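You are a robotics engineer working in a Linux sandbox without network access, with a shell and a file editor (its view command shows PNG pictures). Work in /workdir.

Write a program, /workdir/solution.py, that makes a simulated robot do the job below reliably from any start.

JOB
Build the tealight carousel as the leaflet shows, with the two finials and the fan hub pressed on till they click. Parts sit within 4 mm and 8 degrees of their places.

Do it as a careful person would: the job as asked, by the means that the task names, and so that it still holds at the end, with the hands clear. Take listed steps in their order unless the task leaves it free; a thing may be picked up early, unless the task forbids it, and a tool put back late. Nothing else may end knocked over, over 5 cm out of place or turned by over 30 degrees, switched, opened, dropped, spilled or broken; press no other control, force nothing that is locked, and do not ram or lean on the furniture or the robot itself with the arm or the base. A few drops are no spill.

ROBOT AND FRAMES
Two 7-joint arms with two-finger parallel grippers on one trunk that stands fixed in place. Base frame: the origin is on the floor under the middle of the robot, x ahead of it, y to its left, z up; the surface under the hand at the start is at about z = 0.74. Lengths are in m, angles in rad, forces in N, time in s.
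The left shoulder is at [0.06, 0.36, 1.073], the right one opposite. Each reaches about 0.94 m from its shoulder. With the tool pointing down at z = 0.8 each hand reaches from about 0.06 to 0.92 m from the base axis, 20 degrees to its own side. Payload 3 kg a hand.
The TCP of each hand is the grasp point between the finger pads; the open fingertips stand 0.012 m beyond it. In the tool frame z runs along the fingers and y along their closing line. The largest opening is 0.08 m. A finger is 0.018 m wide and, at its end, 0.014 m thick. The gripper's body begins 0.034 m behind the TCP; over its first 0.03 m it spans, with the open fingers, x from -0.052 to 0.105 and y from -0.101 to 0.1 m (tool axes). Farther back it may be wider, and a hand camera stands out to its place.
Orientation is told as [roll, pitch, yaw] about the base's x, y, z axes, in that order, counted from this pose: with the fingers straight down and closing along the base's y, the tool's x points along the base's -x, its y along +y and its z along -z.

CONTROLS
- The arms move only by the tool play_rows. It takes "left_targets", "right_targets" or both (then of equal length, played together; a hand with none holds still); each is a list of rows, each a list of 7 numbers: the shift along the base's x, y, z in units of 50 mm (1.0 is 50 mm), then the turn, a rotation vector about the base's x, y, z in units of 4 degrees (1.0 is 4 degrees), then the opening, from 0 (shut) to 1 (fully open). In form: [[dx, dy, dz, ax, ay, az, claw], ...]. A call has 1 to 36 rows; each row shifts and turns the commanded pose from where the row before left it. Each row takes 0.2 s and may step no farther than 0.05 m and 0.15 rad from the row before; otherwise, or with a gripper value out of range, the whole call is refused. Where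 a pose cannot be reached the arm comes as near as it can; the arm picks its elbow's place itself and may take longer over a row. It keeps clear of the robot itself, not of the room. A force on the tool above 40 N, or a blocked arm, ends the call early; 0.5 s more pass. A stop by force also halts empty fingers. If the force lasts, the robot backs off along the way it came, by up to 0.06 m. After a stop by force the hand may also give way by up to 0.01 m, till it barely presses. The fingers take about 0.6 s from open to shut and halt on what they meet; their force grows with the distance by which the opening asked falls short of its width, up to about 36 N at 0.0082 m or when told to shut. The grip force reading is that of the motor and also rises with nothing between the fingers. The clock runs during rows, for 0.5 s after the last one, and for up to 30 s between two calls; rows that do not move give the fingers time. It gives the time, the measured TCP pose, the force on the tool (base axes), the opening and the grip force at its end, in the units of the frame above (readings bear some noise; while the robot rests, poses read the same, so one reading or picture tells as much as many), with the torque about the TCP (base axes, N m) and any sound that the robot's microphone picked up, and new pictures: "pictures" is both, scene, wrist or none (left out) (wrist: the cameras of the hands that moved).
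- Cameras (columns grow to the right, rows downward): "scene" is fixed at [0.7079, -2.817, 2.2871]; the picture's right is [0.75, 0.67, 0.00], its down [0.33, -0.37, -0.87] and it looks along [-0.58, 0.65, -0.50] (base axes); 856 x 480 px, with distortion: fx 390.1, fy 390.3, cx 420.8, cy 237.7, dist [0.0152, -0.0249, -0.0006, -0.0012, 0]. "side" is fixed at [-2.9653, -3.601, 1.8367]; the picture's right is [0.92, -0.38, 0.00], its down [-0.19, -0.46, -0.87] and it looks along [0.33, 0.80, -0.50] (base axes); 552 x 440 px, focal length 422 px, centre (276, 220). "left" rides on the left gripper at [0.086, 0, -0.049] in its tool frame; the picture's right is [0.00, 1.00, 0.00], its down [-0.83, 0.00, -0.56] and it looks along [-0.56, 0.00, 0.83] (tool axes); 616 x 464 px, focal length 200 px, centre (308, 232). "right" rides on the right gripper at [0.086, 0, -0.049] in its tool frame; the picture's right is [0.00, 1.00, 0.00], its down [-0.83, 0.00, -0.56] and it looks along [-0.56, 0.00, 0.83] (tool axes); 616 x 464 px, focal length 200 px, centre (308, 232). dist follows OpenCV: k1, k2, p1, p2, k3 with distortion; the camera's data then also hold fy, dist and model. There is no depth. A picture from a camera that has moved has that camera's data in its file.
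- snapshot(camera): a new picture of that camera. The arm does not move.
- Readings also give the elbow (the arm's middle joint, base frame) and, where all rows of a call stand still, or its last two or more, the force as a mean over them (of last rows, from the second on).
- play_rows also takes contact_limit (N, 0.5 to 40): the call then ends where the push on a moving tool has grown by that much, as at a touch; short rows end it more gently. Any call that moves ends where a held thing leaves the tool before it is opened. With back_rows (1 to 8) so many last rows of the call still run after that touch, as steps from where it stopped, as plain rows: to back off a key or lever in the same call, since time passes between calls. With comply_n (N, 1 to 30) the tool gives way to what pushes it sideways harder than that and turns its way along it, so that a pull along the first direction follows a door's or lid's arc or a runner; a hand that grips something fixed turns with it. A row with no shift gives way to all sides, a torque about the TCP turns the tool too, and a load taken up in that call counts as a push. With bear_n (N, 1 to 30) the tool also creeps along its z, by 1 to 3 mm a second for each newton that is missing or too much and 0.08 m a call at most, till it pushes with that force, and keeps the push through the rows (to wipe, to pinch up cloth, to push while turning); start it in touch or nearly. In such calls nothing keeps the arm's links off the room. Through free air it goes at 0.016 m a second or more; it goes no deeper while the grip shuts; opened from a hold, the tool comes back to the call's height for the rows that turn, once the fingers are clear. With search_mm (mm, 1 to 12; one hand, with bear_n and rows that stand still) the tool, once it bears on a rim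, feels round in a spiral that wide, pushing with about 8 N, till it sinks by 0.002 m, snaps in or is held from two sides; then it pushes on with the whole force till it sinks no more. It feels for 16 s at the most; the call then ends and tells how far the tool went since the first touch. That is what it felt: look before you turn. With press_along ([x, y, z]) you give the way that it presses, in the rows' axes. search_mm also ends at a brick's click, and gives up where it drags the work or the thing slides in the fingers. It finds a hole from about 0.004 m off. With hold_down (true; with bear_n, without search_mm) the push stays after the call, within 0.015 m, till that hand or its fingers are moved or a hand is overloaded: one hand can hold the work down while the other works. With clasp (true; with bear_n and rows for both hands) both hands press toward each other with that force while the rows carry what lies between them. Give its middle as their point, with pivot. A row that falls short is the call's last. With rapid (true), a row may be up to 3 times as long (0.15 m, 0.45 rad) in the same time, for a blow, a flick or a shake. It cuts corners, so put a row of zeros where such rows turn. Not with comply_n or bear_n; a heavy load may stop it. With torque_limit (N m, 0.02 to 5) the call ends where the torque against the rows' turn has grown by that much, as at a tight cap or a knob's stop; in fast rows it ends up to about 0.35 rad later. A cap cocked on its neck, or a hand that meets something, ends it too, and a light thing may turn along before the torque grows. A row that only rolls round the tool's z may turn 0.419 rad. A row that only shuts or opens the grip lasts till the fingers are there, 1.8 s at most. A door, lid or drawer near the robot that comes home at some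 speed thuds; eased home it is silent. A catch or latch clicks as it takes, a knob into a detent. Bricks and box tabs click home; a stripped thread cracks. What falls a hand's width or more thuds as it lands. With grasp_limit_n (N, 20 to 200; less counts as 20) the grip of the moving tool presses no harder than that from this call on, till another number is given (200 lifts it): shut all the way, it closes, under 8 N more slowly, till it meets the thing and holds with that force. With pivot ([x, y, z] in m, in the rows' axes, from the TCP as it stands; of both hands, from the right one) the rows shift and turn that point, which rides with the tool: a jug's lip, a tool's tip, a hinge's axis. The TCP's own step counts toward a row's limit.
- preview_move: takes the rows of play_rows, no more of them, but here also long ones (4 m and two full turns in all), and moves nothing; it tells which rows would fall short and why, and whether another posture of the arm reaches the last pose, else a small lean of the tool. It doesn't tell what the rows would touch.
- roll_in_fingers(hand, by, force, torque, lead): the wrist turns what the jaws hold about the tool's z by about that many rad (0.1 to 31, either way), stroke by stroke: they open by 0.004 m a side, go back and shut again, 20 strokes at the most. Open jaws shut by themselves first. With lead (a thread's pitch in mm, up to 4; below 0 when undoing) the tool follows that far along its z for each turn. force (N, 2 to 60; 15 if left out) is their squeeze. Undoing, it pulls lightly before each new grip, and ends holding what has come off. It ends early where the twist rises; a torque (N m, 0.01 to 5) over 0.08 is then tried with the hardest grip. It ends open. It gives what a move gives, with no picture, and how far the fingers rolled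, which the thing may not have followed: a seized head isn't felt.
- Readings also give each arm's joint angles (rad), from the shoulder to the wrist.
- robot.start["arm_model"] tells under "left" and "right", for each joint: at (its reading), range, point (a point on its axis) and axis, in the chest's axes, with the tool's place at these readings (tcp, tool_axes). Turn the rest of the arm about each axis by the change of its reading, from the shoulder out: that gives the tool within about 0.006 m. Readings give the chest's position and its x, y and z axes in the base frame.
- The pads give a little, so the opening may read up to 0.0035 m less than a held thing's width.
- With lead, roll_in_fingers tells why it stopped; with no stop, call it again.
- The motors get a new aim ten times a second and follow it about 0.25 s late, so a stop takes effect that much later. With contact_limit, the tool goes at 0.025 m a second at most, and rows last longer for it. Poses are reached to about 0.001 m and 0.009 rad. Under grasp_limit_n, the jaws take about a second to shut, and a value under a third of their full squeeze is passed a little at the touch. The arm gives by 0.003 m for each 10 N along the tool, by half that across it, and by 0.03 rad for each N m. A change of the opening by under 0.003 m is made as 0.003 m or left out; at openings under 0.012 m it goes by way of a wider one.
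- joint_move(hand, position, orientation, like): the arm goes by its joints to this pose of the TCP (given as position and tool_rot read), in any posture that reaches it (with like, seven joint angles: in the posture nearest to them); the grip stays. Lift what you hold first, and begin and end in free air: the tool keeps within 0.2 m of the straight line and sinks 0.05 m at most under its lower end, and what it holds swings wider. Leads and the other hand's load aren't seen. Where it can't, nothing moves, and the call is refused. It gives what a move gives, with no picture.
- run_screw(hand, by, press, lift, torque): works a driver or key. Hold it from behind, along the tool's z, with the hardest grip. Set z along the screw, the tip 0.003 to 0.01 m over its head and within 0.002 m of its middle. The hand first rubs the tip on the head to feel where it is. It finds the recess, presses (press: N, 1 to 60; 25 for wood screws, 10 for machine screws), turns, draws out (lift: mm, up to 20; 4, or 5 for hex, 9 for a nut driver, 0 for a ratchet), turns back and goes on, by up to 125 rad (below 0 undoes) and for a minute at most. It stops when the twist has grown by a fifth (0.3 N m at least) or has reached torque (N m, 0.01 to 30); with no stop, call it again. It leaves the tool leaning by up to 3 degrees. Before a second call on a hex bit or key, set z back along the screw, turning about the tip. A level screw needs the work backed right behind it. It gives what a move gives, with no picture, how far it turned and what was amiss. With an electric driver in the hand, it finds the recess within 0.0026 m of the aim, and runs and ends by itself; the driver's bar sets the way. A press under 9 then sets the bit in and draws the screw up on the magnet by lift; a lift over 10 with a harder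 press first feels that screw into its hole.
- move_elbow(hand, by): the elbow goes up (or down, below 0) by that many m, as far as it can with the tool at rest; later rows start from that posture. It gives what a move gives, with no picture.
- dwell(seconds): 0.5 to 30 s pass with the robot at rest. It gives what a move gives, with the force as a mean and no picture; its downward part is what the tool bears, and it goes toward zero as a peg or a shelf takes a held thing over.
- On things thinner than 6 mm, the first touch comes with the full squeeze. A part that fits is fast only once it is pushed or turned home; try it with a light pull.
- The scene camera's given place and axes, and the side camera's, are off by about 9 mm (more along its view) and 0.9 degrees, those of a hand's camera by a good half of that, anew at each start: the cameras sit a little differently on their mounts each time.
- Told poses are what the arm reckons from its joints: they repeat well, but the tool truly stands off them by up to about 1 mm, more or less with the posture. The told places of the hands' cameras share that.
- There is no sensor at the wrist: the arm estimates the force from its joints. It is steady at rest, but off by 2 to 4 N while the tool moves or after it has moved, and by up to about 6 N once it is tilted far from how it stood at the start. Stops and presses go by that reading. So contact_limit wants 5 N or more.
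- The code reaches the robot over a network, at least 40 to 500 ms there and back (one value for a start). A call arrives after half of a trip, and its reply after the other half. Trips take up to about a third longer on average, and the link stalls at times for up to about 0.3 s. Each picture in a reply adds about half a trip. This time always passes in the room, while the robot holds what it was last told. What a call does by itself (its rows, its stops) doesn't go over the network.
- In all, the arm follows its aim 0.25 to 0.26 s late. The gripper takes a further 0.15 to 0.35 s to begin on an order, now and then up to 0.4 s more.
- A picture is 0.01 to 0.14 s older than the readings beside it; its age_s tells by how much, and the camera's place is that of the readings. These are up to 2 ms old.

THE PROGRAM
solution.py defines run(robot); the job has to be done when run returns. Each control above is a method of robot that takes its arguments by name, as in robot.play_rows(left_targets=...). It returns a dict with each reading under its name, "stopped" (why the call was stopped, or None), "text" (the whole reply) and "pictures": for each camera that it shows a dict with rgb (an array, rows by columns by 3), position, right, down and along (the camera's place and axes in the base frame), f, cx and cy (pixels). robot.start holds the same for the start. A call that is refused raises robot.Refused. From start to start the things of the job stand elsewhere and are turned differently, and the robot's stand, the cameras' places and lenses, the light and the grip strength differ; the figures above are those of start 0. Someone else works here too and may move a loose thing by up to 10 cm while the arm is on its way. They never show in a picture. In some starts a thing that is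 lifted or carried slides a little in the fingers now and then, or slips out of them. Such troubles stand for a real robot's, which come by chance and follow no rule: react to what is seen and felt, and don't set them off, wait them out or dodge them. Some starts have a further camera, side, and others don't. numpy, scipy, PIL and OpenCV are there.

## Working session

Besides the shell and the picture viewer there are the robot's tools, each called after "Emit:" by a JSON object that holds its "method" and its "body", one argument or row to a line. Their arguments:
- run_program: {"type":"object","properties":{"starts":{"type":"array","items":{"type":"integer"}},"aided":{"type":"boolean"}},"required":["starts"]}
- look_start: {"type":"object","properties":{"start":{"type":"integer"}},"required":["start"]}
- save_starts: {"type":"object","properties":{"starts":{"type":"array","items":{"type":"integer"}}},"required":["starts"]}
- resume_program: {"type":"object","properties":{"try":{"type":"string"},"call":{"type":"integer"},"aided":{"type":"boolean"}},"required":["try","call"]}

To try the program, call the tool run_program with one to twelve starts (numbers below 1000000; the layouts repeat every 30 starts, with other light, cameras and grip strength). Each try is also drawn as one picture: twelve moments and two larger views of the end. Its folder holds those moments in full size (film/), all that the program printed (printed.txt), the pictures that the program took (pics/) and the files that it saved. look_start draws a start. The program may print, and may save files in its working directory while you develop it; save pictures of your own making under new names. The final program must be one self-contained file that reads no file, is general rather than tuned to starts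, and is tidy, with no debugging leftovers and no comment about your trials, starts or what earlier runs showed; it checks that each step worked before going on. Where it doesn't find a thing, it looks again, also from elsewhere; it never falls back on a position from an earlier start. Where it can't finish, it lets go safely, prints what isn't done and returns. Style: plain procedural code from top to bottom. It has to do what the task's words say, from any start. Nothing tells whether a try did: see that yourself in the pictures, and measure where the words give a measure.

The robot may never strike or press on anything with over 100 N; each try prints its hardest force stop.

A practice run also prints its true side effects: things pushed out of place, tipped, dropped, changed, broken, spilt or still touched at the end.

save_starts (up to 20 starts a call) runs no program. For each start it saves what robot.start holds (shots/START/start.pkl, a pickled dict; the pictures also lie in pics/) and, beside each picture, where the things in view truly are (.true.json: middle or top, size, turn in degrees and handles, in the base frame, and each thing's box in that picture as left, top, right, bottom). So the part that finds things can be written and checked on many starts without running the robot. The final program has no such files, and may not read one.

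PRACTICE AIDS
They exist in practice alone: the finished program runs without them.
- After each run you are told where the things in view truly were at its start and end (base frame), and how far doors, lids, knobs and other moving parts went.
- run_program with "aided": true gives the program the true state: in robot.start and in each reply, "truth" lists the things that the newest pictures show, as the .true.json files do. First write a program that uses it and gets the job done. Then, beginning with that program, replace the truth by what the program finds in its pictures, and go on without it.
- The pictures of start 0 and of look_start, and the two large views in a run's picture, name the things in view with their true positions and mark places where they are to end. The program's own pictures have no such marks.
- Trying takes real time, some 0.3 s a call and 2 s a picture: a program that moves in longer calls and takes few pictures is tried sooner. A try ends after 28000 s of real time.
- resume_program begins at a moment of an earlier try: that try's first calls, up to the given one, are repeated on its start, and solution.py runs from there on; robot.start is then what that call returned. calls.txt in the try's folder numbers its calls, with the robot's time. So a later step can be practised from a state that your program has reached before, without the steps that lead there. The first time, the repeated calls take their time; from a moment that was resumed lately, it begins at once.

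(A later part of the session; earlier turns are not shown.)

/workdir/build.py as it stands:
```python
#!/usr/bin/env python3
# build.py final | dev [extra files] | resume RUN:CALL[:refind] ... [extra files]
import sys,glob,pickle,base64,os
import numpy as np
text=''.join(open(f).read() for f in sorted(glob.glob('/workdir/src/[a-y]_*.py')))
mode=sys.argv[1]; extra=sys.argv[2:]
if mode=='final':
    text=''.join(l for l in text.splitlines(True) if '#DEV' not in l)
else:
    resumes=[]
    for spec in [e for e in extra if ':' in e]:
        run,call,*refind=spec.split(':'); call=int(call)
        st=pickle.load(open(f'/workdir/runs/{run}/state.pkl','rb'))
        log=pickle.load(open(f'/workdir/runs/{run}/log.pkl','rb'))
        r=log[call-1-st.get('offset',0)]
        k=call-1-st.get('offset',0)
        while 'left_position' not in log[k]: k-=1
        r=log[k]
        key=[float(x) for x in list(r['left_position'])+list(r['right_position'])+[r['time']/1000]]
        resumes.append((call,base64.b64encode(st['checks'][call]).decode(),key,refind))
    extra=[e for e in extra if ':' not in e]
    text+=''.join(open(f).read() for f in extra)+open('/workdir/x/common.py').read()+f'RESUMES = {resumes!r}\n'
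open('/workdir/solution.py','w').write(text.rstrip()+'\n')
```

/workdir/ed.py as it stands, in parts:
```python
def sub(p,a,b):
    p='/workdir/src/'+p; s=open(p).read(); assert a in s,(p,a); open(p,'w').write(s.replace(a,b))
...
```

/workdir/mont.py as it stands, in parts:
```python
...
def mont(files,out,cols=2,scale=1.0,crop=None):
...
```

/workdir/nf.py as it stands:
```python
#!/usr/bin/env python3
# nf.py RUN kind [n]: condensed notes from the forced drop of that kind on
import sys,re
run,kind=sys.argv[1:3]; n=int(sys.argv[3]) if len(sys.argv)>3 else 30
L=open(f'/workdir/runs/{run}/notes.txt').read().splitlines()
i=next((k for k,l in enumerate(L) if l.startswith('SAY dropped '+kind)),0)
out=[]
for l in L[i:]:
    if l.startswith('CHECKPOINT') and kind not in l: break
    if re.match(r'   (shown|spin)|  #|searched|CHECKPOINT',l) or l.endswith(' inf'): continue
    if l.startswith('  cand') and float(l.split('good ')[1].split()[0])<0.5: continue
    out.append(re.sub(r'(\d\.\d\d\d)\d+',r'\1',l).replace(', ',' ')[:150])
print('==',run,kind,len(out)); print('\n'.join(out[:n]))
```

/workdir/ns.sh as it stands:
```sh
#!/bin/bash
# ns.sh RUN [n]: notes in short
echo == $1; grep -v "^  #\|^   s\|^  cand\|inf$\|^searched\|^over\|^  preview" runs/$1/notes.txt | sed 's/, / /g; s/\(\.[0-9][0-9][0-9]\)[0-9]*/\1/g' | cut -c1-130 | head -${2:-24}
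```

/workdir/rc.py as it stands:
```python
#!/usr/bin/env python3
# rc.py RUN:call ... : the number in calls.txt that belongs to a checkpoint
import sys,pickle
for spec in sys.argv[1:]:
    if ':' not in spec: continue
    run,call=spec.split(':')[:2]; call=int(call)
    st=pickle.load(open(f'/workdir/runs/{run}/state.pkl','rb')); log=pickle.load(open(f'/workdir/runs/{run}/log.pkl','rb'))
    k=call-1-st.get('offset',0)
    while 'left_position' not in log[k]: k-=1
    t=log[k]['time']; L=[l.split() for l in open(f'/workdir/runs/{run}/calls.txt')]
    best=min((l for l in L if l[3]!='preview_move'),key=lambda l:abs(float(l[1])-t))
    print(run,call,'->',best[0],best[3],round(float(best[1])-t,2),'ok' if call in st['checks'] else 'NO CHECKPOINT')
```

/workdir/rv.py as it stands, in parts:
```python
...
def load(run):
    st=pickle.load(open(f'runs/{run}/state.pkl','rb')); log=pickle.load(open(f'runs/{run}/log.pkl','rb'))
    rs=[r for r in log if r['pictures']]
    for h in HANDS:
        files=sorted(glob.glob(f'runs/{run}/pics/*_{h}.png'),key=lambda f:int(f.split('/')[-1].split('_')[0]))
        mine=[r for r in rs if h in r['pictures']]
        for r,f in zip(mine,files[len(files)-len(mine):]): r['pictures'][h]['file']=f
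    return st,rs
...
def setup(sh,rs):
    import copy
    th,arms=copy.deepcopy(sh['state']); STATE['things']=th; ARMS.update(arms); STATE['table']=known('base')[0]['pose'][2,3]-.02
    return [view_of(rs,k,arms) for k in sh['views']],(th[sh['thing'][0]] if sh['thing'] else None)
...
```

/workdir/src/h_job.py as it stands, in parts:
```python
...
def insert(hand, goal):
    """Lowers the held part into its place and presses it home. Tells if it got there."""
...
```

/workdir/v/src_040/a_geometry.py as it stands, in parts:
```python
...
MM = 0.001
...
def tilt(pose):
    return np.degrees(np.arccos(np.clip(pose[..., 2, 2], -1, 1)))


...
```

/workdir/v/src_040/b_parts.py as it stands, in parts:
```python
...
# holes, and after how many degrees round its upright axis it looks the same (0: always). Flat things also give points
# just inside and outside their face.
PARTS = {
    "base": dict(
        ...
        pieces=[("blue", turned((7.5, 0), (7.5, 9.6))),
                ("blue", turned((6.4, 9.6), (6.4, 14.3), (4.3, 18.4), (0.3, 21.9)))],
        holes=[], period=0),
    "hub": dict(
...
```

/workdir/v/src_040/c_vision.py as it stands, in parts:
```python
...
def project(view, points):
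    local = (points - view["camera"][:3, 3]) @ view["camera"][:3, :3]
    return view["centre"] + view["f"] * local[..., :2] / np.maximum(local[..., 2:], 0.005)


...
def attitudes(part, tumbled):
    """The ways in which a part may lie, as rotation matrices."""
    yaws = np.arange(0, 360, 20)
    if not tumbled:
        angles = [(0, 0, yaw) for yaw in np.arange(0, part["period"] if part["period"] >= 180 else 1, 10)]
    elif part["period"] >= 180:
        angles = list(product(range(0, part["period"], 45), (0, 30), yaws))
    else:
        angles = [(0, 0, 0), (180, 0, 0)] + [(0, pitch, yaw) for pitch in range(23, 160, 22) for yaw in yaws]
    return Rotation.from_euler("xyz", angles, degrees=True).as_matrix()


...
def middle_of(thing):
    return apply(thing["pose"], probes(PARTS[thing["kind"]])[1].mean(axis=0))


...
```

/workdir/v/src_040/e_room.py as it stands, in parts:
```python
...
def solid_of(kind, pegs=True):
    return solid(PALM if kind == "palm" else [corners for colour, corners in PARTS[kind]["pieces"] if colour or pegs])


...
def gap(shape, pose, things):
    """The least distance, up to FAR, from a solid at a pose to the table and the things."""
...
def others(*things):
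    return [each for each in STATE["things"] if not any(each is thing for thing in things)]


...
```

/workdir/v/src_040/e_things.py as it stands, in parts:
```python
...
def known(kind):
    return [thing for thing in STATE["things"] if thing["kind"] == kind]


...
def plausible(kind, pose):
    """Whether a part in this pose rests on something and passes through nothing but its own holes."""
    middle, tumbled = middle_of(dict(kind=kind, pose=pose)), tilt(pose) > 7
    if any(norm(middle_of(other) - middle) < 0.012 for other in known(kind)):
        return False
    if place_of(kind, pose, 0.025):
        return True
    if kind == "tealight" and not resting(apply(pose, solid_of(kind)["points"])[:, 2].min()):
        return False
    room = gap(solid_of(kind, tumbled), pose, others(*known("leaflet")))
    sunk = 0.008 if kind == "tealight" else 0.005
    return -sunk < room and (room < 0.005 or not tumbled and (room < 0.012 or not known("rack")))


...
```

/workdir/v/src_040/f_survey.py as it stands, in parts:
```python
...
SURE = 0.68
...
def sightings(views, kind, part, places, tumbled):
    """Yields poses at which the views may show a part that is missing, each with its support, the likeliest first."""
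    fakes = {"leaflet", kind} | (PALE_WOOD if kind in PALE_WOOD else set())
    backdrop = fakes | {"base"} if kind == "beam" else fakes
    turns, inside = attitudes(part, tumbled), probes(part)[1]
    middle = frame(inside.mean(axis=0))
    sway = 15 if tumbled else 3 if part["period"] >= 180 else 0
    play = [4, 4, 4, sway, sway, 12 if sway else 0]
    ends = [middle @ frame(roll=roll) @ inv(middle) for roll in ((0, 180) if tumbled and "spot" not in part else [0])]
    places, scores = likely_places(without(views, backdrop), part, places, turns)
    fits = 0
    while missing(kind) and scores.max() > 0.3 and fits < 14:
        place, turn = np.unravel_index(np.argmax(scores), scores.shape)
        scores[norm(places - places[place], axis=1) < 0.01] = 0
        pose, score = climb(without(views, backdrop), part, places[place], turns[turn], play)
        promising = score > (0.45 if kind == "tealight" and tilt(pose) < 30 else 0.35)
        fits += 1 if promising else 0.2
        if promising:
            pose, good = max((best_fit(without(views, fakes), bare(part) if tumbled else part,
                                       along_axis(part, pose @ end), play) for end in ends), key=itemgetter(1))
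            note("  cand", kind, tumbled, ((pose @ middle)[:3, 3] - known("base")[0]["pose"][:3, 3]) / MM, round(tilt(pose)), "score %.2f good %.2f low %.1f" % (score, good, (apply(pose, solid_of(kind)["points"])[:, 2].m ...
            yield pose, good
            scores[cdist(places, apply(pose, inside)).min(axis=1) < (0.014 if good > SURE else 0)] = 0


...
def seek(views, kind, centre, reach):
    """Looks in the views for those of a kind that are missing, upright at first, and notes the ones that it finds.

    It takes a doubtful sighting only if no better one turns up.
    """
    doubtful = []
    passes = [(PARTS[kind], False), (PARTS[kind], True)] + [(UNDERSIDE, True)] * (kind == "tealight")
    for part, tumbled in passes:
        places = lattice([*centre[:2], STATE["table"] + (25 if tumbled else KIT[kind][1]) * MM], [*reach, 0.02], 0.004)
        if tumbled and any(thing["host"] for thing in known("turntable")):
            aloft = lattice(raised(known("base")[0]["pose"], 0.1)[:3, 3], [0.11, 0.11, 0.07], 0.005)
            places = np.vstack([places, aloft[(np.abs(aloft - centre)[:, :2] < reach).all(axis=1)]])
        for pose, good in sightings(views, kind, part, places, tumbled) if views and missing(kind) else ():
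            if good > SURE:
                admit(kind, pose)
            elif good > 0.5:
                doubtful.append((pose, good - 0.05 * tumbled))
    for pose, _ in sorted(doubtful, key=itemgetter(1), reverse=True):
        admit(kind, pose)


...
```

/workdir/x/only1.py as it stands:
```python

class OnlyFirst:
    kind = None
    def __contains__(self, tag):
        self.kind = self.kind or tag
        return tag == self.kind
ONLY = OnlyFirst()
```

```bash
cd /workdir; cp -r src v/src_046; ./nf.py 039_start145 finial 26; ./nf.py 039_start154 finial 16; ./nf.py 039_start148 finial 5; ./nf.py 039_start153 finial 12
```

```text
== 039_start145 finial 139
SAY dropped finial at call 555 [0.382 -0.085 0.925] 0.0
SAY setback finial at call 558 
  cand finial False [-190.033 -182.533 -9.135] 0 score 0.85 good 0.61 low 0.8 True
  cand finial False [-189.499 -182.477 -9.062] 0 score 0.80 good 0.57 low 0.9 True
  cand finial False [-190.217 -182.466 -9.203] 0 score 0.83 good 0.66 low 0.7 True
  cand finial False [-189.513 -182.713 -8.694] 0 score 0.82 good 0.57 low 1.2 True
  cand finial False [-190.503 -182.557 -9.316] 0 score 0.78 good 0.60 low 0.6 True
  cand finial False [-189.593 -182.588 -8.277] 0 score 0.56 good 0.60 low 1.7 True
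  cand finial False [-189.413 -182.572 -8.655] 0 score 0.72 good 0.53 low 1.3 True
  cand finial False [-189.348 -182.450 -8.251] 0 score 0.52 good 0.58 low 1.7 True
  cand finial False [-189.223 -182.689 -8.202] 0 score 0.61 good 0.56 low 1.7 True
  cand finial False [-190.458 -182.563 -8.978] 0 score 0.84 good 0.65 low 1.0 True
  cand finial True [-187.498 -183.098 -9.200] 27 score 0.86 good 0.61 low -1.5 True
  cand finial True [-32.311 -75.859 155.023] 95 score 0.70 good 0.51 low 168.1 False
  cand finial True [-20.562 -69.693 156.669] 67 score 0.68 good 0.62 low 166.1 False
  cand finial True [-15.838 -80.485 162.143] 72 score 0.69 good 0.56 low 172.2 False
  cand finial True [-186.778 -183.157 -9.359] 34 score 0.78 good 0.65 low -1.8 True
  cand finial True [-17.54 -59.081 151.959] 88 score 0.64 good 0.59 low 164.6 False
  cand finial True [-32.271 -84.798 156.952] 102 score 0.66 good 0.54 low 170.2 False
  cand finial True [-20.743 -79.972 157.138] 87 score 0.61 good 0.66 low 169.4 False
  cand finial True [-20.911 -98.855 164.634] 106 score 0.59 good 0.53 low 177.8 False
  cand finial True [-23.610 -67.209 155.255] 74 score 0.65 good 0.55 low 165.5 False
  cand finial True [-190.720 -183.048 -16.733] 148 score 0.80 good 0.67 low -6.3 False
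choose finial roll 0 1.25 left [0.384 -0.146 0.772 -105.0 0.0 0.0] [0.494 0.181 0.882 -68.056 0.0 0.0] tilt 0
locate finial 2 0.87 [-1.4 1.0 0.6 0.0 0.0 -0.0] [0.382 -0.144 0.757] tilt 0.0
inspect finial 0.86 [0.2 -0.0 -0.7 0.2 0.6 -0.0]
== 039_start154 finial 48
SAY dropped finial at call 511 [0.636 -0.047 0.924] 0.0
SAY setback finial at call 514 
  cand finial False [23.439 -53.264 12.843] 0 score 0.73 good 0.52 low 21.9 True
  cand finial False [23.687 -53.542 12.947] 0 score 0.71 good 0.59 low 22.0 True
  cand finial False [24.214 -53.667 12.013] 0 score 0.66 good 0.50 low 21.1 True
  cand finial False [24.646 -53.544 10.774] 0 score 0.43 good 0.50 low 19.9 True
  cand finial True [23.705 -54.086 4.065] 155 score 0.76 good 0.58 low 13.0 False
  cand finial True [20.652 -51.856 7.578] 140 score 0.71 good 0.53 low 18.0 True
  cand finial True [21.529 -53.13 13.282] 13 score 0.69 good 0.53 low 20.9 True
choose finial roll 0 1.04 right [0.492 -0.294 0.774 60.0 0.0 0.0] [0.652 -0.101 0.882 62.483 0.0 0.0] tilt 0
locate finial 2 0.96 [0.0 -0.3 -0.4 0.0 0.0 0.0] [0.492 -0.294 0.758] tilt 0.0
inspect finial 0.77 [-0.5 0.0 -0.2 -0.0 -1.9 -0.0]
pin 0.86 [0.119 -0.297 0.0]
inspect finial 0.8 [0.9 -0.0 0.1 -0.0 3.4 -0.0]
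pin 0.81 [0.112 -0.385 0.0]
over [0.3 0.2 10.9 -0.2 0.3 -0.1]
== 039_start148 finial 110
SAY dropped finial at call 523 [0.383 -0.035 0.924] 0.0
SAY setback finial at call 526 
  cand finial True [-54.605 -11.579 136.342] 103 score 0.76 good 0.52 low 148.8 False
  cand finial True [-64.933 -94.255 155.276] 84 score 0.75 good 0.55 low 166.5 False
  cand finial True [-51.808 -97.444 159.498] 87 score 0.73 good 0.83 low 171.3 False
== 039_start153 finial 76
SAY dropped finial at call 577 [0.496 -0.186 0.905] 0.0
SAY setback finial at call 580 
  cand finial False [-179.121 -252.488 -8.089] 0 score 0.84 good 0.56 low 1.8 True
  cand finial False [-179.233 -252.218 -5.851] 0 score 0.81 good 0.67 low 4.0 True
  cand finial False [-178.681 -252.014 -6.308] 0 score 0.84 good 0.59 low 3.6 True
  cand finial False [-178.297 -252.213 -7.386] 0 score 0.82 good 0.52 low 2.5 True
  cand finial False [-178.585 -252.110 -5.345] 0 score 0.69 good 0.57 low 4.5 True
  cand finial False [-178.713 -251.991 -6.170] 0 score 0.84 good 0.58 low 3.7 True
  cand finial False [-177.636 -251.822 -3.381] 0 score 0.50 good 0.58 low 6.5 True
  cand finial False [-179.599 -252.832 -9.226] 0 score 0.80 good 0.50 low 0.7 True
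  cand finial False [-180.801 -253.070 -9.916] 0 score 0.79 good 0.50 low -0.0 True
  cand finial False [-178.236 -251.941 -4.544] 0 score 0.63 good 0.55 low 5.3 True
```

```bash
cd /workdir; cat > rz.py <<'EOF'
#!/usr/bin/env python3
# rz.py RUN:call:dx,dy,dz ... : zoom on a place (mm from the base's middle) in the search views nearest to a call
from rv import *
ims=[]
for spec in sys.argv[1:]:
    run,call,p=spec.split(':'); st,rs=load(run)
    sh=min((s for s in st['shots'] if s['tag'] in('search','survey') and s['views']),key=lambda s:abs(s['call']-int(call)))
    views,_=setup(sh,rs); P=known('base')[0]['pose'][:3,3]+MM*np.array(eval(p))
    for v in (views+views[:1]*4)[:4]:
        u=project(v,P); im=np.clip(v['rgb'][...,::-1]*(170/255/v['white'].mean()),0,255).astype('u1')
        im=cv2.getRectSubPix(im,(56,56),tuple(map(float,u)))
        ims.append(cv2.resize(im,None,fx=4,fy=4,interpolation=cv2.INTER_CUBIC)[::-1,::-1].copy())
mont(ims,'v/r.png',4)
EOF
python3 rz.py 039_start145:570:-190,-183,-9 039_start154:526:23,-53,10 039_start153:592:-179,-252,-8 039_start148:538:-52,-97,159
```

```text
(no output)
```

View /workdir/v/r.png

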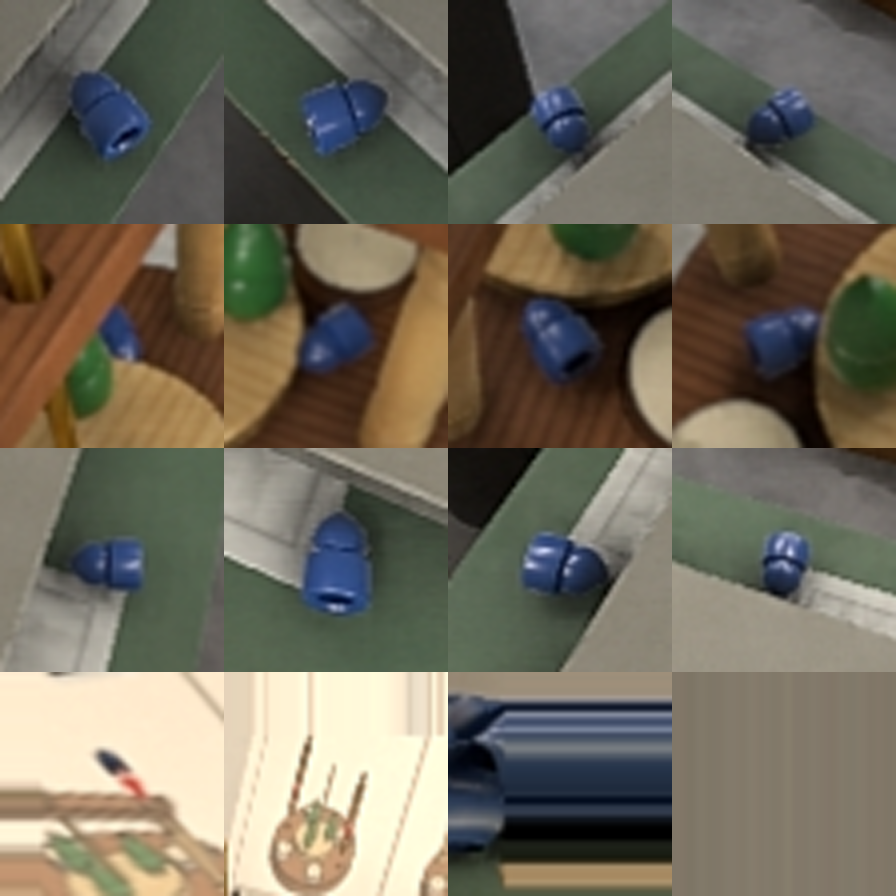

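```bash
cd /workdir; cat t31.py; python3 - <<'EOF'
import glob,re,numpy as np,collections
D=collections.defaultdict(list)
for f in glob.glob('/workdir/runs/03[89]_*/notes.txt'):
    for l in open(f):
        if l.startswith('CHECKPOINT'): break
        m=re.match(r'  cand (\w+) (\w+) .* good (\S+) low \S+ (\w+)',l)
        if m and m[4]=='True' and float(m[3])>0.6: D[m[1],m[2]].append(float(m[3]))
for k,v in sorted(D.items()): print(k,len(v),np.percentile(v,[0,5,10,25,50,90]).round(2))
EOF
```

```text
# redo recorded searches: t31.py RUN:call:kind ...  (the last loose thing of that kind is removed if the search had found it)
from rv import *
import dev,sys,time
V=len(sys.argv)<6
def note(*a):
    if V and 'cand' in a[0]: print('   ',a[1],a[2],a[3].round(),*a[4:])
dev.note=note
ims=[]
for spec in sys.argv[1:]:
    run,call,kind=spec.split(':'); st,rs=load(run)
    sh=min((s for s in st['shots'] if s['tag']=='search' and s['views']),key=lambda s:abs(s['call']-int(call)))
    views,_=setup(sh,rs); centre=np.mean([v['camera'][:3,3] for v in views],0); old=None
    if not missing(kind): old=known(kind)[-1]; STATE['things']=others(old)
    n=len(STATE['things']); t=time.time()
    seek(views,kind,centre,[0.18,0.18])
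    new=STATE['things'][n:]
    print(spec,'%.0fs'%(time.time()-t),'old',old and ((middle_of(old)/MM).round(),round(tilt(old['pose']))),'new',[((middle_of(x)/MM).round(),round(tilt(x['pose'])),bool(x['host'])) for x in new],flush=True)
    for x in new:
        for v in views:
            try: ims.append(draw(v,[(bare(PARTS[kind]),x['pose'])],240,15))
            except Exception: ims.append(np.zeros((9,9,3),'u1'))
if ims: mont(ims,'v/r.png',4 if len(ims)<17 else 8)
('beam', 'False') 23 [0.76 0.8  0.8  0.81 0.85 0.88]
('finial', 'False') 47 [0.67 0.73 0.77 0.84 0.89 0.95]
('hub', 'False') 23 [0.82 0.85 0.85 0.88 0.9  0.94]
('pillar', 'False') 46 [0.82 0.85 0.88 0.9  0.92 0.95]
('tealight', 'False') 85 [0.63 0.63 0.65 0.75 0.83 0.9 ]
('tealight', 'True') 22 [0.61 0.63 0.65 0.74 0.78 0.86]
('tree', 'False') 80 [0.61 0.62 0.64 0.74 0.79 0.86]
('tree', 'True') 8 [0.61 0.61 0.62 0.63 0.63 0.64]
('turntable', 'False') 23 [0.74 0.77 0.86 0.88 0.91 0.94]
('vane', 'False') 138 [0.68 0.77 0.82 0.88 0.92 0.97]
```

```bash
cd /workdir; cat > /tmp/e.py <<'EOF'
import sys; sys.path.insert(0,'/workdir')
from ed import *
sub('c_vision.py','''    elif part["period"] >= 180:
        angles = list(product(range(0, part["period"], 45), (0, 30), yaws))
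''','''    elif "lies" in part:
        angles = [(0, part["lies"], yaw) for yaw in yaws]
    elif part["period"] >= 180:
        angles = list(product(range(0, part["period"], 45), (0, 30), yaws))
''')
sub('b_parts.py','''(4.3, 18.4), (0.3, 21.9)))],
        holes=[], period=0),''','''(4.3, 18.4), (0.3, 21.9)))],
        holes=[], period=0, lies=100),''')
EOF
python3 /tmp/e.py; python3 t31.py 039_start145:570:finial 039_start154:526:finial 039_start153:592:finial | grep -v "finial False" | awk '{print}' | cut -c1-150 | awk '/^039/{print;n=0;next} n++<7'
```

```text
    finial True [-188. -184.  -13.] 89 score 0.82 good 0.84 low -0.5 True
039_start145:570:finial 3s old (array([313., -80., 751.]), 0) new [(array([316., -82., 747.]), 89, False)]
    finial True [ 23. -54.   9.] 104 score 0.66 good 0.54 low 21.5 True
    finial True [ 19. 129. 148.] 56 score 0.55 good 0.36 low 156.2 False
    finial True [ 23. -55.   3.] 153 score 0.63 good 0.49 low 12.5 False
    finial True [ 21. -52.   9.] 96 score 0.61 good 0.58 low 21.3 True
    finial True [ 22.  28. 166.] 110 score 0.53 good 0.19 low 179.0 False
    finial True [-93. 105. 148.] 103 score 0.48 good 0.36 low 160.8 False
    finial True [-89.  86. 155.] 102 score 0.47 good 0.30 low 168.3 False
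039_start154:526:finial 9s old (array([672., -74., 773.]), 0) new [(array([670., -72., 768.]), 71, False)]
    finial True [-177. -252.  -13.] 71 score 0.81 good 0.73 low -3.6 True
039_start153:592:finial 3s old (array([ 432., -233.,  751.]), 48) new [(array([ 432., -233.,  747.]), 71, False)]
```

View /workdir/v/r.png

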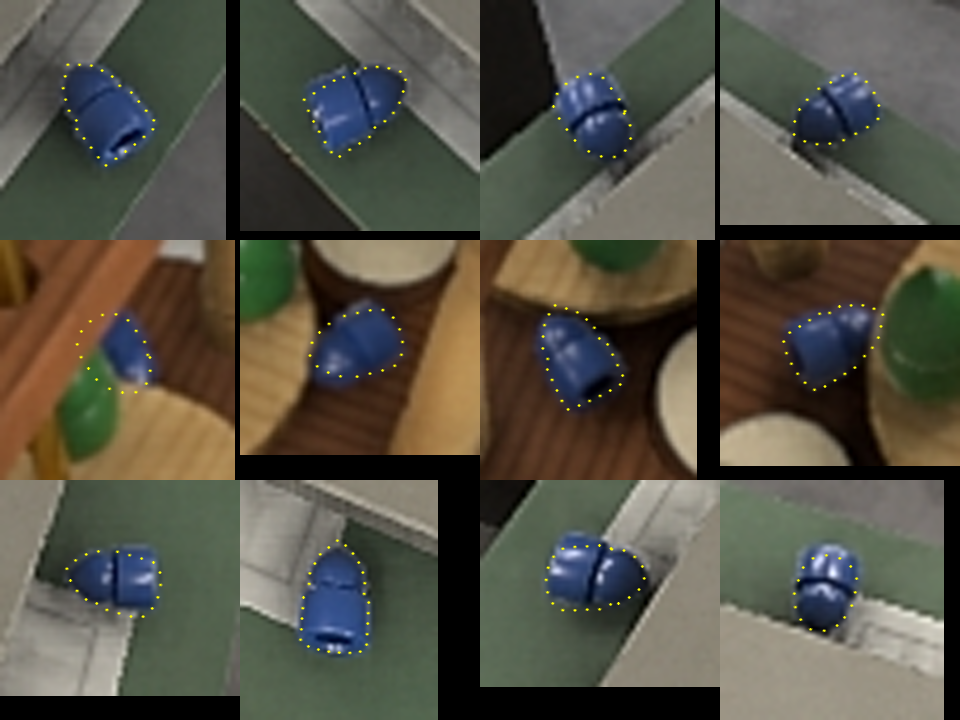

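```bash
cd /workdir; cat > /tmp/e.py <<'EOF'
import sys; sys.path.insert(0,'/workdir')
from ed import *
sub('b_parts.py','holes=[], period=0, lies=100),','holes=[], period=0, lies=90, sure=0.78),')
sub('b_parts.py','''# just inside and outside their face.
''','''# just inside and outside their face. A finial is so nearly round that it fits fairly well in any attitude, so it gives
# the one tilt at which it lies and needs more support to be sure.
''')
sub('f_survey.py','''    sway = 15 if tumbled else 3 if part["period"] >= 180 else 0
''','''    sway = 15 if tumbled and "lies" not in part else 3 if tumbled or part["period"] >= 180 else 0
''')
sub('f_survey.py','''            if good > SURE:
                admit''','''            if good > part.get("sure", SURE):
                admit''')
sub('e_things.py','''    room = gap(solid_of(kind, tumbled), pose, others(*known("leaflet")))
    sunk = 0.008 if kind == "tealight" else 0.005
    return -sunk < room and (room < 0.005 or not tumbled and (room < 0.012 or not known("rack")))
''','''    room, with_pegs = (gap(solid_of(kind, pegs), pose, others(*known("leaflet"))) for pegs in (False, True))
    sunk = 0.008 if kind == "tealight" else 0.005
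    return -sunk < room and (with_pegs < 0.005 or tilt(pose) < 7 and (room < 0.012 or not known("rack")))
''')
sub('e_things.py','''    middle, tumbled = middle_of(dict(kind=kind, pose=pose)), tilt(pose) > 7
''','''    middle = middle_of(dict(kind=kind, pose=pose))
''')
EOF
python3 /tmp/e.py; python3 t31.py 039_start145:570:finial 039_start154:526:finial 039_start153:592:finial | grep -v "finial False" | awk '{print}' | cut -c1-150 | awk '/^039/{print;n=0;next} n++<4'; ./nf.py 039_start166 vane 24; grep "CHECKPOINT.*vane" runs/039_start166/notes.txt | tr '\n' ' '
```

```text
    finial True [-187. -184.  -13.] 92 score 0.78 good 0.85 low -0.2 True
039_start145:570:finial 3s old (array([313., -80., 751.]), 0) new [(array([316., -82., 747.]), 92, False)]
    finial True [ 21. -51.   8.] 91 score 0.63 good 0.62 low 20.5 True
    finial True [ 21. -52.   8.] 92 score 0.60 good 0.59 low 20.5 True
    finial True [ 17. 131. 142.] 85 score 0.56 good 0.40 low 153.3 False
    finial True [ 25.  31. 164.] 94 score 0.52 good 0.21 low 176.7 False
039_start154:526:finial 9s old (array([672., -74., 773.]), 0) new [(array([672., -74., 774.]), 0, False)]
    finial True [-178. -252.  -13.] 88 score 0.79 good 0.82 low -0.6 True
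039_start153:592:finial 3s old (array([ 432., -233.,  751.]), 48) new [(array([ 432., -233.,  747.]), 88, False)]
== 039_start166 vane 182
SAY dropped vane at call 917 [0.474 0.283 0.97] 0.0
SAY setback vane at call 920 
  cand vane False [-125.556 315.769 13.124] 25 score 0.77 good 0.93 low 18.9 True
choose vane roll 24 3.76 right [0.465 0.291 0.791 105.819 -4.523 3.883] [0.477 -0.202 0.79 65.819 -4.523 3.883] tilt 25
locate vane 2 0.82 [0.5 -0.3 0.7 0.5 -1.5 0.5] [0.471 0.277 0.781] tilt 26.4
inspect vane 0.45 [-1.3 2.2 5.6 -18.7 -8.8 1.0]
SAY setback vane at call 956 shunt
  cand vane False [-88.339 -180.130 5.759] 10 score 0.90 good 0.95 low 9.3 False
  cand vane False [-88.335 -180.116 5.780] 11 score 0.83 good 0.95 low 9.3 False
  cand vane False [-88.336 -180.117 5.778] 11 score 0.81 good 0.95 low 9.3 False
  cand vane False [-88.337 -180.120 5.732] 11 score 0.75 good 0.95 low 9.2 False
  cand vane False [-88.341 -180.118 5.790] 11 score 0.67 good 0.95 low 9.3 False
  cand vane False [-88.346 -180.142 5.715] 11 score 0.78 good 0.95 low 9.1 False
  cand vane False [-88.337 -180.123 5.764] 11 score 0.85 good 0.95 low 9.3 False
  cand vane False [-88.417 -180.108 5.658] 11 score 0.50 good 0.92 low 9.0 False
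  cand vane False [-88.362 -180.093 5.714] 11 score 0.51 good 0.94 low 9.2 False
  cand vane True [-88.357 -180.208 5.676] 168 score 0.90 good 0.96 low 19.0 True
choose vane roll 11 8.07 left [0.482 -0.204 0.775 -106.713 -9.931 0.759] [0.431 -0.203 0.774 -106.713 -9.931 0.759] tilt 168
locate vane 2 0.95 [0.6 1.2 0.2 -0.1 1.5 -0.1] [0.477 -0.217 0.771] tilt 169.6
inspect vane 0.96 [-0.2 1.3 1.5 10.0 4.8 -2.7]
SAY setback vane at call 991 shunt
  cand vane False [-142.188 -179.662 5.582] 11 score 0.90 good 0.96 low 9.2 False
  cand vane False [-142.191 -179.659 5.605] 10 score 0.81 good 0.96 low 9.2 False
  cand vane False [-142.190 -179.660 5.615] 11 score 0.84 good 0.97 low 9.3 False
CHECKPOINT 748 vane real 1111 CHECKPOINT 781 vane real 1146 CHECKPOINT 811 vane real 1178 CHECKPOINT 841 vane real 1213 CHECKPOINT 872 vane real 1251 CHECKPOINT 902 vane real 1287 CHECKPOINT 933 vane real 1318 CHECKPOINT 968 vane real 1415 CHECKPOINT 1006 vane real 1501 CHECKPOINT 1043 vane real 1588 CHECKPOINT 1081 vane real 1667 CHECKPOINT 1119 vane real 1737 CHECKPOINT 1157 vane real 1810 CHECKPOINT 1195 vane real 1876 CHECKPOINT 1234 vane real 1929 CHECKPOINT 1274 vane real 1976 CHECKPOINT 1314 vane real 2022 CHECKPOINT 1354 vane real 2069 CHECKPOINT 1394 vane real 2116 CHECKPOINT 1434 vane real 2167 
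```

```bash
cd /workdir; cat > /tmp/e.py <<'EOF'
import sys; sys.path.insert(0,'/workdir')
from ed import *
sub('e_things.py','''    room, with_pegs = (gap(solid_of(kind, pegs), pose, others(*known("leaflet"))) for pegs in (False, True))
    sunk = 0.008 if kind == "tealight" else 0.005
    return -sunk < room and (with_pegs < 0.005 or tilt(pose) < 7 and (room < 0.012 or not known("rack")))
''','''    room = gap(solid_of(kind, tumbled), pose, others(*known("leaflet")))
    sunk = 0.008 if kind == "tealight" else 0.005
    return -sunk < room and (room < 0.005 or not tumbled and (room < 0.012 or not known("rack")))
''')
sub('e_things.py','''    middle = middle_of(dict(kind=kind, pose=pose))
''','''    middle, tumbled = middle_of(dict(kind=kind, pose=pose)), tilt(pose) > 7
''')
EOF
python3 /tmp/e.py; python3 rv.py 039_start166 934-992 330 3
```

```text
(no output)
```

View /workdir/v/r.png

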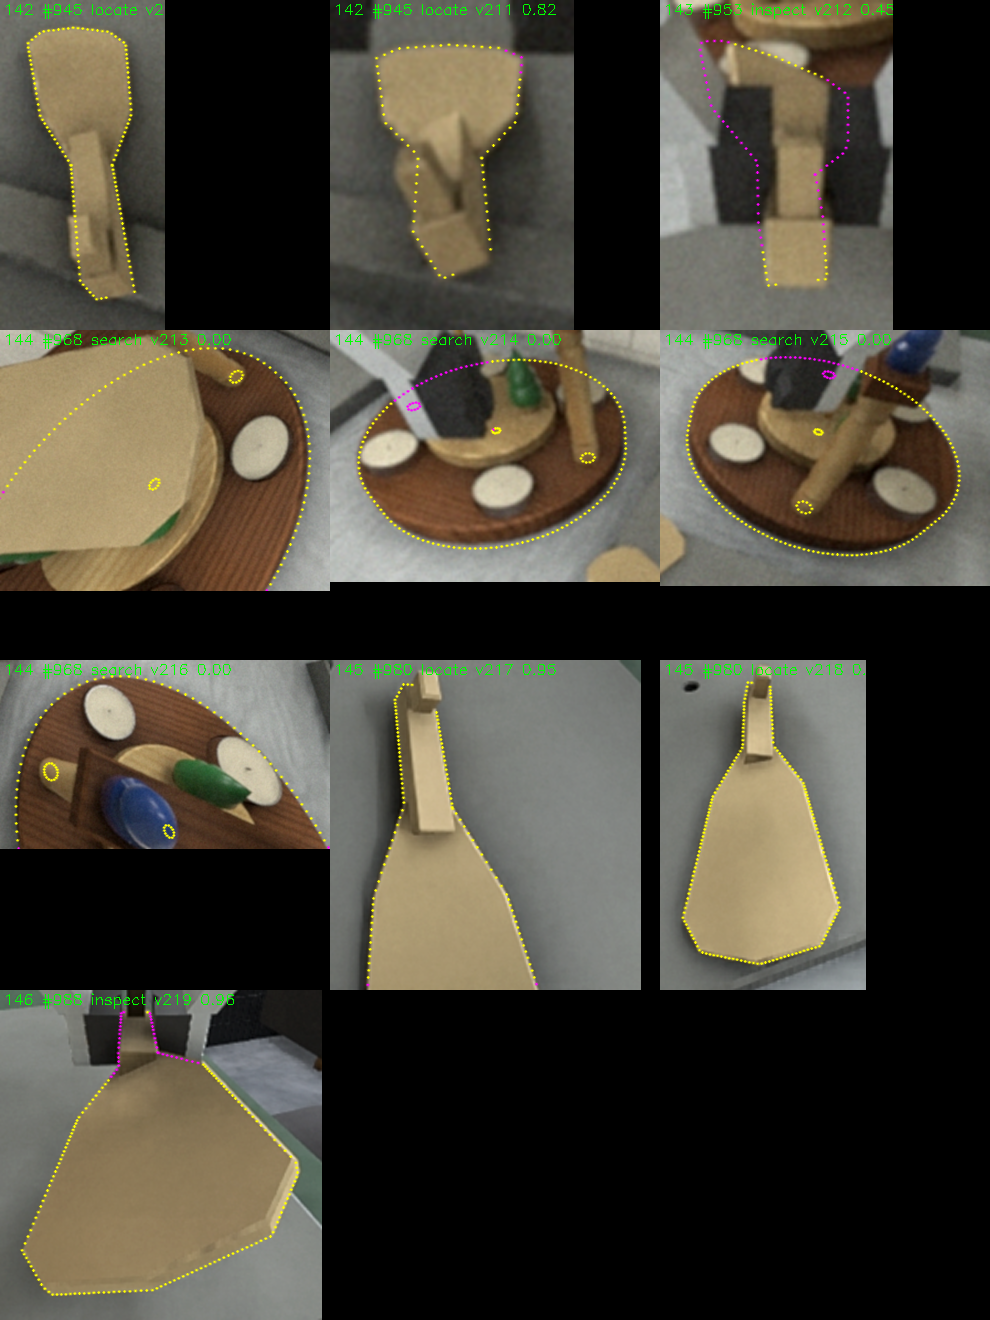

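```bash
cd /workdir; grep -h "CHECKPOINT.*finial" runs/039_start145/notes.txt runs/039_start153/notes.txt runs/039_start154/notes.txt| cut -d' ' -f2 | tr '\n' ' '; S="039_start145:570:finial 039_start153:592:finial 039_start154:526:finial"; ./rc.py $S; ./build.py resume $S x/only1.py
```

```text
541 572 604 626 652 884 1042 1202 533 562 592 694 495 526 553 565 578 039_start145 570 -> 572 play_rows 0.0 NO CHECKPOINT
039_start153 592 -> 595 play_rows 0.0 ok
039_start154 526 -> 529 play_rows 0.0 okTraceback (most recent call last):
  File "/workdir/./build.py", line 20, in <module>
    resumes.append((call,base64.b64encode(st['checks'][call]).decode(),key,refind))
                                          ~~~~~~~~~~~~^^^^^^
KeyError: 570
```

```bash
cd /workdir; S="039_start145:572:finial 039_start153:592:finial 039_start154:526:finial"; ./rc.py $S; ./build.py resume $S x/only1.py
```

```text
039_start145 572 -> 575 play_rows 0.0 ok
039_start153 592 -> 595 play_rows 0.0 ok
039_start154 526 -> 529 play_rows 0.0 ok
```

Emit:
{"method": "resume_program", "body": {
  "try": "039_start153",
  "call": 595
}}

```text
start 153: the program ran to its end; ended at 1213 s after 48 calls; force stops 0; side effects: none; picture: runs/047_start153/film.png
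truly, at the start (base frame, m): carousel base middle [0.623, -0.007, 0.75], turned -88.0 degrees; carousel turntable middle [0.681, -0.32, 0.817], turned -91.0 degrees; green wooden tree middle [0.565, -0.253, 0.778], turned -91.0 degrees; green wooden tree middle [0.542, -0.405, 0.768], turned -138.0 degrees; green wooden tree middle [0.618, -0.429, 0.768], turned -25.0 degrees; turned pillar middle [0.714, -0.162, 0.808], turned -91.0 degrees; turned pillar middle [0.713, -0.218, 0.808], turned -91.0 degrees; cross beam middle [0.588, 0.233, 0.772], turned 0.0 degrees; fan vane middle [0.468, 0.329, 0.775], turned 90.0 degrees; fan vane middle [0.516, 0.329, 0.775], turned 90.0 degrees; fan vane middle [0.564, 0.329, 0.775], turned 90.0 degrees; fan vane middle [0.612, 0.329, 0.775], turned 90.0 degrees; fan vane middle [0.66, 0.329, 0.775], turned 90.0 degrees; fan vane middle [0.708, 0.329, 0.775], turned 90.0 degrees; cream tealight middle [0.44, 0.16, 0.766], turned 93.0 degrees; cream tealight middle [0.447, 0.231, 0.766], turned 49.0 degrees
truly, at the end (base frame, m): carousel base middle [0.611, 0.019, 0.75], turned -88.0 degrees; carousel turntable middle [0.611, 0.019, 0.819], turned -86.0 degrees; green wooden tree middle [0.628, -0.006, 0.794], turned 178.0 degrees; green wooden tree middle [0.58, 0.017, 0.794], turned -72.0 degrees; green wooden tree middle [0.624, 0.047, 0.794], turned 20.0 degrees; turned pillar middle [0.608, 0.099, 0.81], turned -9.0 degrees; turned pillar middle [0.613, -0.061, 0.81], turned -76.0 degrees; cross beam middle [0.611, 0.019, 0.861], turned -88.0 degrees; fan vane middle [0.468, 0.329, 0.775], turned 90.0 degrees; fan vane middle [0.516, 0.329, 0.775], turned 90.0 degrees; fan vane middle [0.564, 0.329, 0.775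], turned 90.0 degrees; fan vane middle [0.612, 0.329, 0.775], turned 90.0 degrees; fan vane middle [0.66, 0.329, 0.775], turned 90.0 degrees; fan vane middle [0.708, 0.329, 0.775], turned 90.0 degrees; cream tealight middle [0.552, 0.065, 0.761], turned 94.0 degrees; cream tealight middle [0.555, -0.031, 0.761], turned 24.0 degrees
No click was heard from the finial
enough
```

Emit:
{"method": "resume_program", "body": {
  "try": "039_start145",
  "call": 574
}}

```text
start 145: the program ran to its end; ended at 1212 s after 78 calls; force stops 0; side effects: none; picture: runs/048_start145/film.png
truly, at the start (base frame, m): carousel base middle [0.504, 0.103, 0.75], turned -83.0 degrees; carousel turntable middle [0.57, -0.215, 0.817], turned -90.0 degrees; green wooden tree middle [0.453, -0.15, 0.778], turned -90.0 degrees; green wooden tree middle [0.4, -0.318, 0.768], turned 96.0 degrees; green wooden tree middle [0.493, -0.328, 0.768], turned 62.0 degrees; turned pillar middle [0.6, -0.057, 0.808], turned -90.0 degrees; turned pillar middle [0.6, -0.113, 0.808], turned -90.0 degrees; cross beam middle [0.498, 0.349, 0.772], turned 6.0 degrees; fan vane middle [0.37, 0.433, 0.775], turned 96.0 degrees; fan vane middle [0.417, 0.438, 0.775], turned 96.0 degrees; fan vane middle [0.465, 0.442, 0.775], turned 96.0 degrees; fan vane middle [0.513, 0.447, 0.775], turned 96.0 degrees; fan vane middle [0.561, 0.452, 0.775], turned 96.0 degrees; fan vane middle [0.608, 0.456, 0.775], turned 96.0 degrees; cream tealight middle [0.342, 0.301, 0.758], turned -78.0 degrees; cream tealight middle [0.425, 0.275, 0.766], turned 12.0 degrees
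truly, at the end (base frame, m): carousel base middle [0.505, 0.102, 0.75], turned -83.0 degrees; carousel turntable middle [0.504, 0.102, 0.819], turned -85.0 degrees; green wooden tree middle [0.522, 0.076, 0.794], turned -40.0 degrees; green wooden tree middle [0.518, 0.13, 0.794], turned 132.0 degrees; green wooden tree middle [0.474, 0.099, 0.794], turned 172.0 degrees; turned pillar middle [0.514, 0.023, 0.81], turned -84.0 degrees; turned pillar middle [0.495, 0.182, 0.81], turned -122.0 degrees; cross beam middle [0.505, 0.102, 0.861], turned -83.0 degrees; fan vane middle [0.37, 0.433, 0.775], turned 96.0 degrees; fan vane middle [0.417, 0.438, 0.775], turned 96.0 degrees; fan vane middle [0.465, 0.442, 0.775], turned 96.0 degrees; fan vane middle [0.513, 0.447, 0.775], turned 96.0 degrees; fan vane middle [0.561, 0.452, 0.775], turned 96.0 degrees; fan vane middle [0.608, 0.456, 0.775], turned 96.0 degrees; cream tealight middle [0.567, 0.061, 0.761], turned -126.0 degrees; cream tealight middle [0.443, 0.142, 0.761], turned 4.0 degrees
No click was heard from the finial
enough
```

```bash
cd /workdir; ./ns.sh 047_start153 30; ./ns.sh 048_start145 30
```

```text
== 047_start153
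CHECKPOINT 605 finial real 338
choose finial roll 0 4.79 left [0.43 -0.233 0.757 12.332 21.473 0.0] [0.607 0.108 0.876 -88.785 -70.0 -0.0] tilt 0
locate finial 2 0.81 [0.7 -0.2 1.8 -0.8 7.2 0.3] [0.422 -0.235 0.750] tilt 98.7
inspect finial 0.75 [-0.5 0.1 -0.6 0.0 2.5 -0.1]
pin 0.34 [0.112 0.538 0.0]
inspect finial 0.73 [-0.2 -0.1 -0.2 0.1 1.4 -0.1]
pin 0.3 [0.024 0.173 0.0]
locate beam 3 0.68 [0.6 0.5 -0.2 0.0 0.0 -0.0] [0.609 0.019 0.854] tilt 0.0
inserted finial [0.517 0.043 4.437]
SAY enough
== 048_start145
CHECKPOINT 585 finial real 358
choose finial roll 0 4.19 left [0.314 -0.082 0.756 -19.261 16.111 0.0] [0.492 0.191 0.875 -83.056 -75.0 0.0] tilt 0
SAY unfold right at call 589 [2.77 0.47 -1.84 2.67 0.7 0.73 -3.65]
locate finial 2 0.81 [0.1 1.2 2.1 3.0 8.0 -2.1] [0.306 -0.077 0.749] tilt 99.7
inspect finial 0.78 [0.0 0.2 -0.3 0.0 2.2 -0.2]
pin 0.38 [1.976 -2.609 0.0]
locate beam 2 0.78 [1.8 0.1 -0.3 0.0 0.0 -0.0] [0.505 0.102 0.854] tilt 0.0
inspect finial 0.7 [-0.0 0.1 -0.2 0.0 1.5 -0.2]
pin 0.26 [1.961 -2.577 0.0]
locate beam 3 0.61 [1.7 0.1 -0.3 0.0 0.0 -0.0] [0.505 0.102 0.854] tilt 0.0
inserted finial [0.155 0.625 3.273]
CHECKPOINT 623 finial real 413
choose finial roll 0 1.11 left [0.384 -0.146 0.772 -105.0 0.0 0.0] [0.513 0.023 0.882 -83.056 0.0 0.0] tilt 0
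locate finial 2 0.87 [-1.7 1.4 0.7 0.0 0.0 -0.0] [0.382 -0.144 0.757] tilt 0.0
inspect finial 0.82 [-1.2 0.1 2.7 -0.1 -4.5 -0.0]
pin 0.8 [0.655 0.669 0.0]
inspect finial 0.76 [0.3 -0.0 0.1 0.0 1.0 0.0]
pin 0.7 [0.728 0.755 0.0]
inserted finial [1.599 -0.902 1.591]
SAY enough
```

```bash
cd /workdir; grep -A12 "^over" runs/047_start153/notes.txt | sed 's/, / /g' | cut -c1-190; grep -m1 -A10 "^over" runs/048_start145/notes.txt | sed 's/, / /g' | cut -c1-190; python3 rv.py 047_start153 606-640 300 4
```

```text
over [-0.1 0.0 11.0 0.3 0.1 -0.3]
  #633 p l 18 {'bear_n': 10 'press_along': [0 0 -1]} t=1193.2 [0.6079 0.1082 0.8788] [0.6 -73.9 -89.6] F [0.1 -0.7 9.5] w 0.0147 29.2    
inserted finial [0.5178 0.0433 4.4373]
  #634 p l 12 {'bear_n': 15 'press_along': [0 0 -1]} t=1196.3 [0.6079 0.1083 0.8787] [1.0 -74.0 -90.0] F [0.5 -0.2 14.4] w 0.0147 29.4    
  #635 p l 12 {'bear_n': 20 'press_along': [0 0 -1]} t=1199.5 [0.6085 0.1086 0.8786] [1.0 -74.2 -90.0] F [0.1 -0.4 19.5] w 0.0147 28.5    
  #636 p l 12 {'bear_n': 25 'press_along': [0 0 -1]} t=1202.6 [0.609 0.1087 0.8785] [0.8 -74.5 -89.9] F [-1.5 -0.4 27.9] w 0.0147 29.3    
  #637 p l 12 {'bear_n': 30 'press_along': [0 0 -1]} t=1205.7 [0.6097 0.1085 0.8787] [0.7 -74.7 -89.8] F [-2.3 -0.1 32.1] w 0.0147 29.4    
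  #638 p l 12 {'bear_n': 30 'press_along': [0 0 -1]} t=1208.8 [0.6095 0.1086 0.8786] [1.0 -74.7 -90.0] F [-2.3 -0.2 32.1] w 0.0147 28.5    
  #639 p l 2  t=1211.3 [0.6098 0.1087 0.879] [0.8 -74.7 -89.9] F [0.9 -2.0 2.1] w 0.0267 0.1    
  #640 p l 6  t=1213.2 [0.6073 0.1079 0.9019] [0.1 -73.7 -88.7] F [1.7 -1.6 0.3] w 0.0267 0.1    
SAY enough
over [0.6 0.4 10.8 0.0 0.2 0.3]
  #616 p l 18 {'bear_n': 10 'press_along': [0 0 -1]} t=1152.3 [0.4924 0.1907 0.8777] [2.0 -78.9 -84.8] F [0.7 -0.6 10.1] w 0.0144 30.1    
inserted finial [0.1554 0.6251 3.2736]
  #617 p l 12 {'bear_n': 15 'press_along': [0 0 -1]} t=1155.2 [0.4934 0.1906 0.8775] [2.6 -79.1 -85.4] F [-0.2 0.2 17.4] w 0.0144 30.7    
  #618 p l 12 {'bear_n': 20 'press_along': [0 0 -1]} t=1158.2 [0.4935 0.1909 0.8774] [2.9 -79.2 -85.7] F [0.2 -0.4 20.7] w 0.0144 30.0    
  #619 p l 12 {'bear_n': 25 'press_along': [0 0 -1]} t=1161.2 [0.4938 0.1911 0.8773] [3.1 -79.3 -86.0] F [0.6 0.0 23.3] w 0.0144 30.0    
  #620 p l 12 {'bear_n': 30 'press_along': [0 0 -1]} t=1164.2 [0.4939 0.191 0.8772] [3.8 -79.5 -86.6] F [0.6 0.8 29.7] w 0.0144 30.2    
  #621 p l 12 {'bear_n': 30 'press_along': [0 0 -1]} t=1167.1 [0.4939 0.191 0.8772] [3.8 -79.5 -86.6] F [0.9 0.8 29.6] w 0.0144 29.8    
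  #622 p l 2  t=1169.5 [0.4935 0.1912 0.8777] [3.5 -79.5 -86.3] F [0.4 -1.5 -0.8] w 0.0266 0.1    
  #623 p l 6  t=1171.2 [0.4922 0.1905 0.9036] [-0.1 -78.7 -82.8] F [-0.5 -1.3 -1.7] w 0.0266 0.1    
CHECKPOINT 623 finial real 413
```

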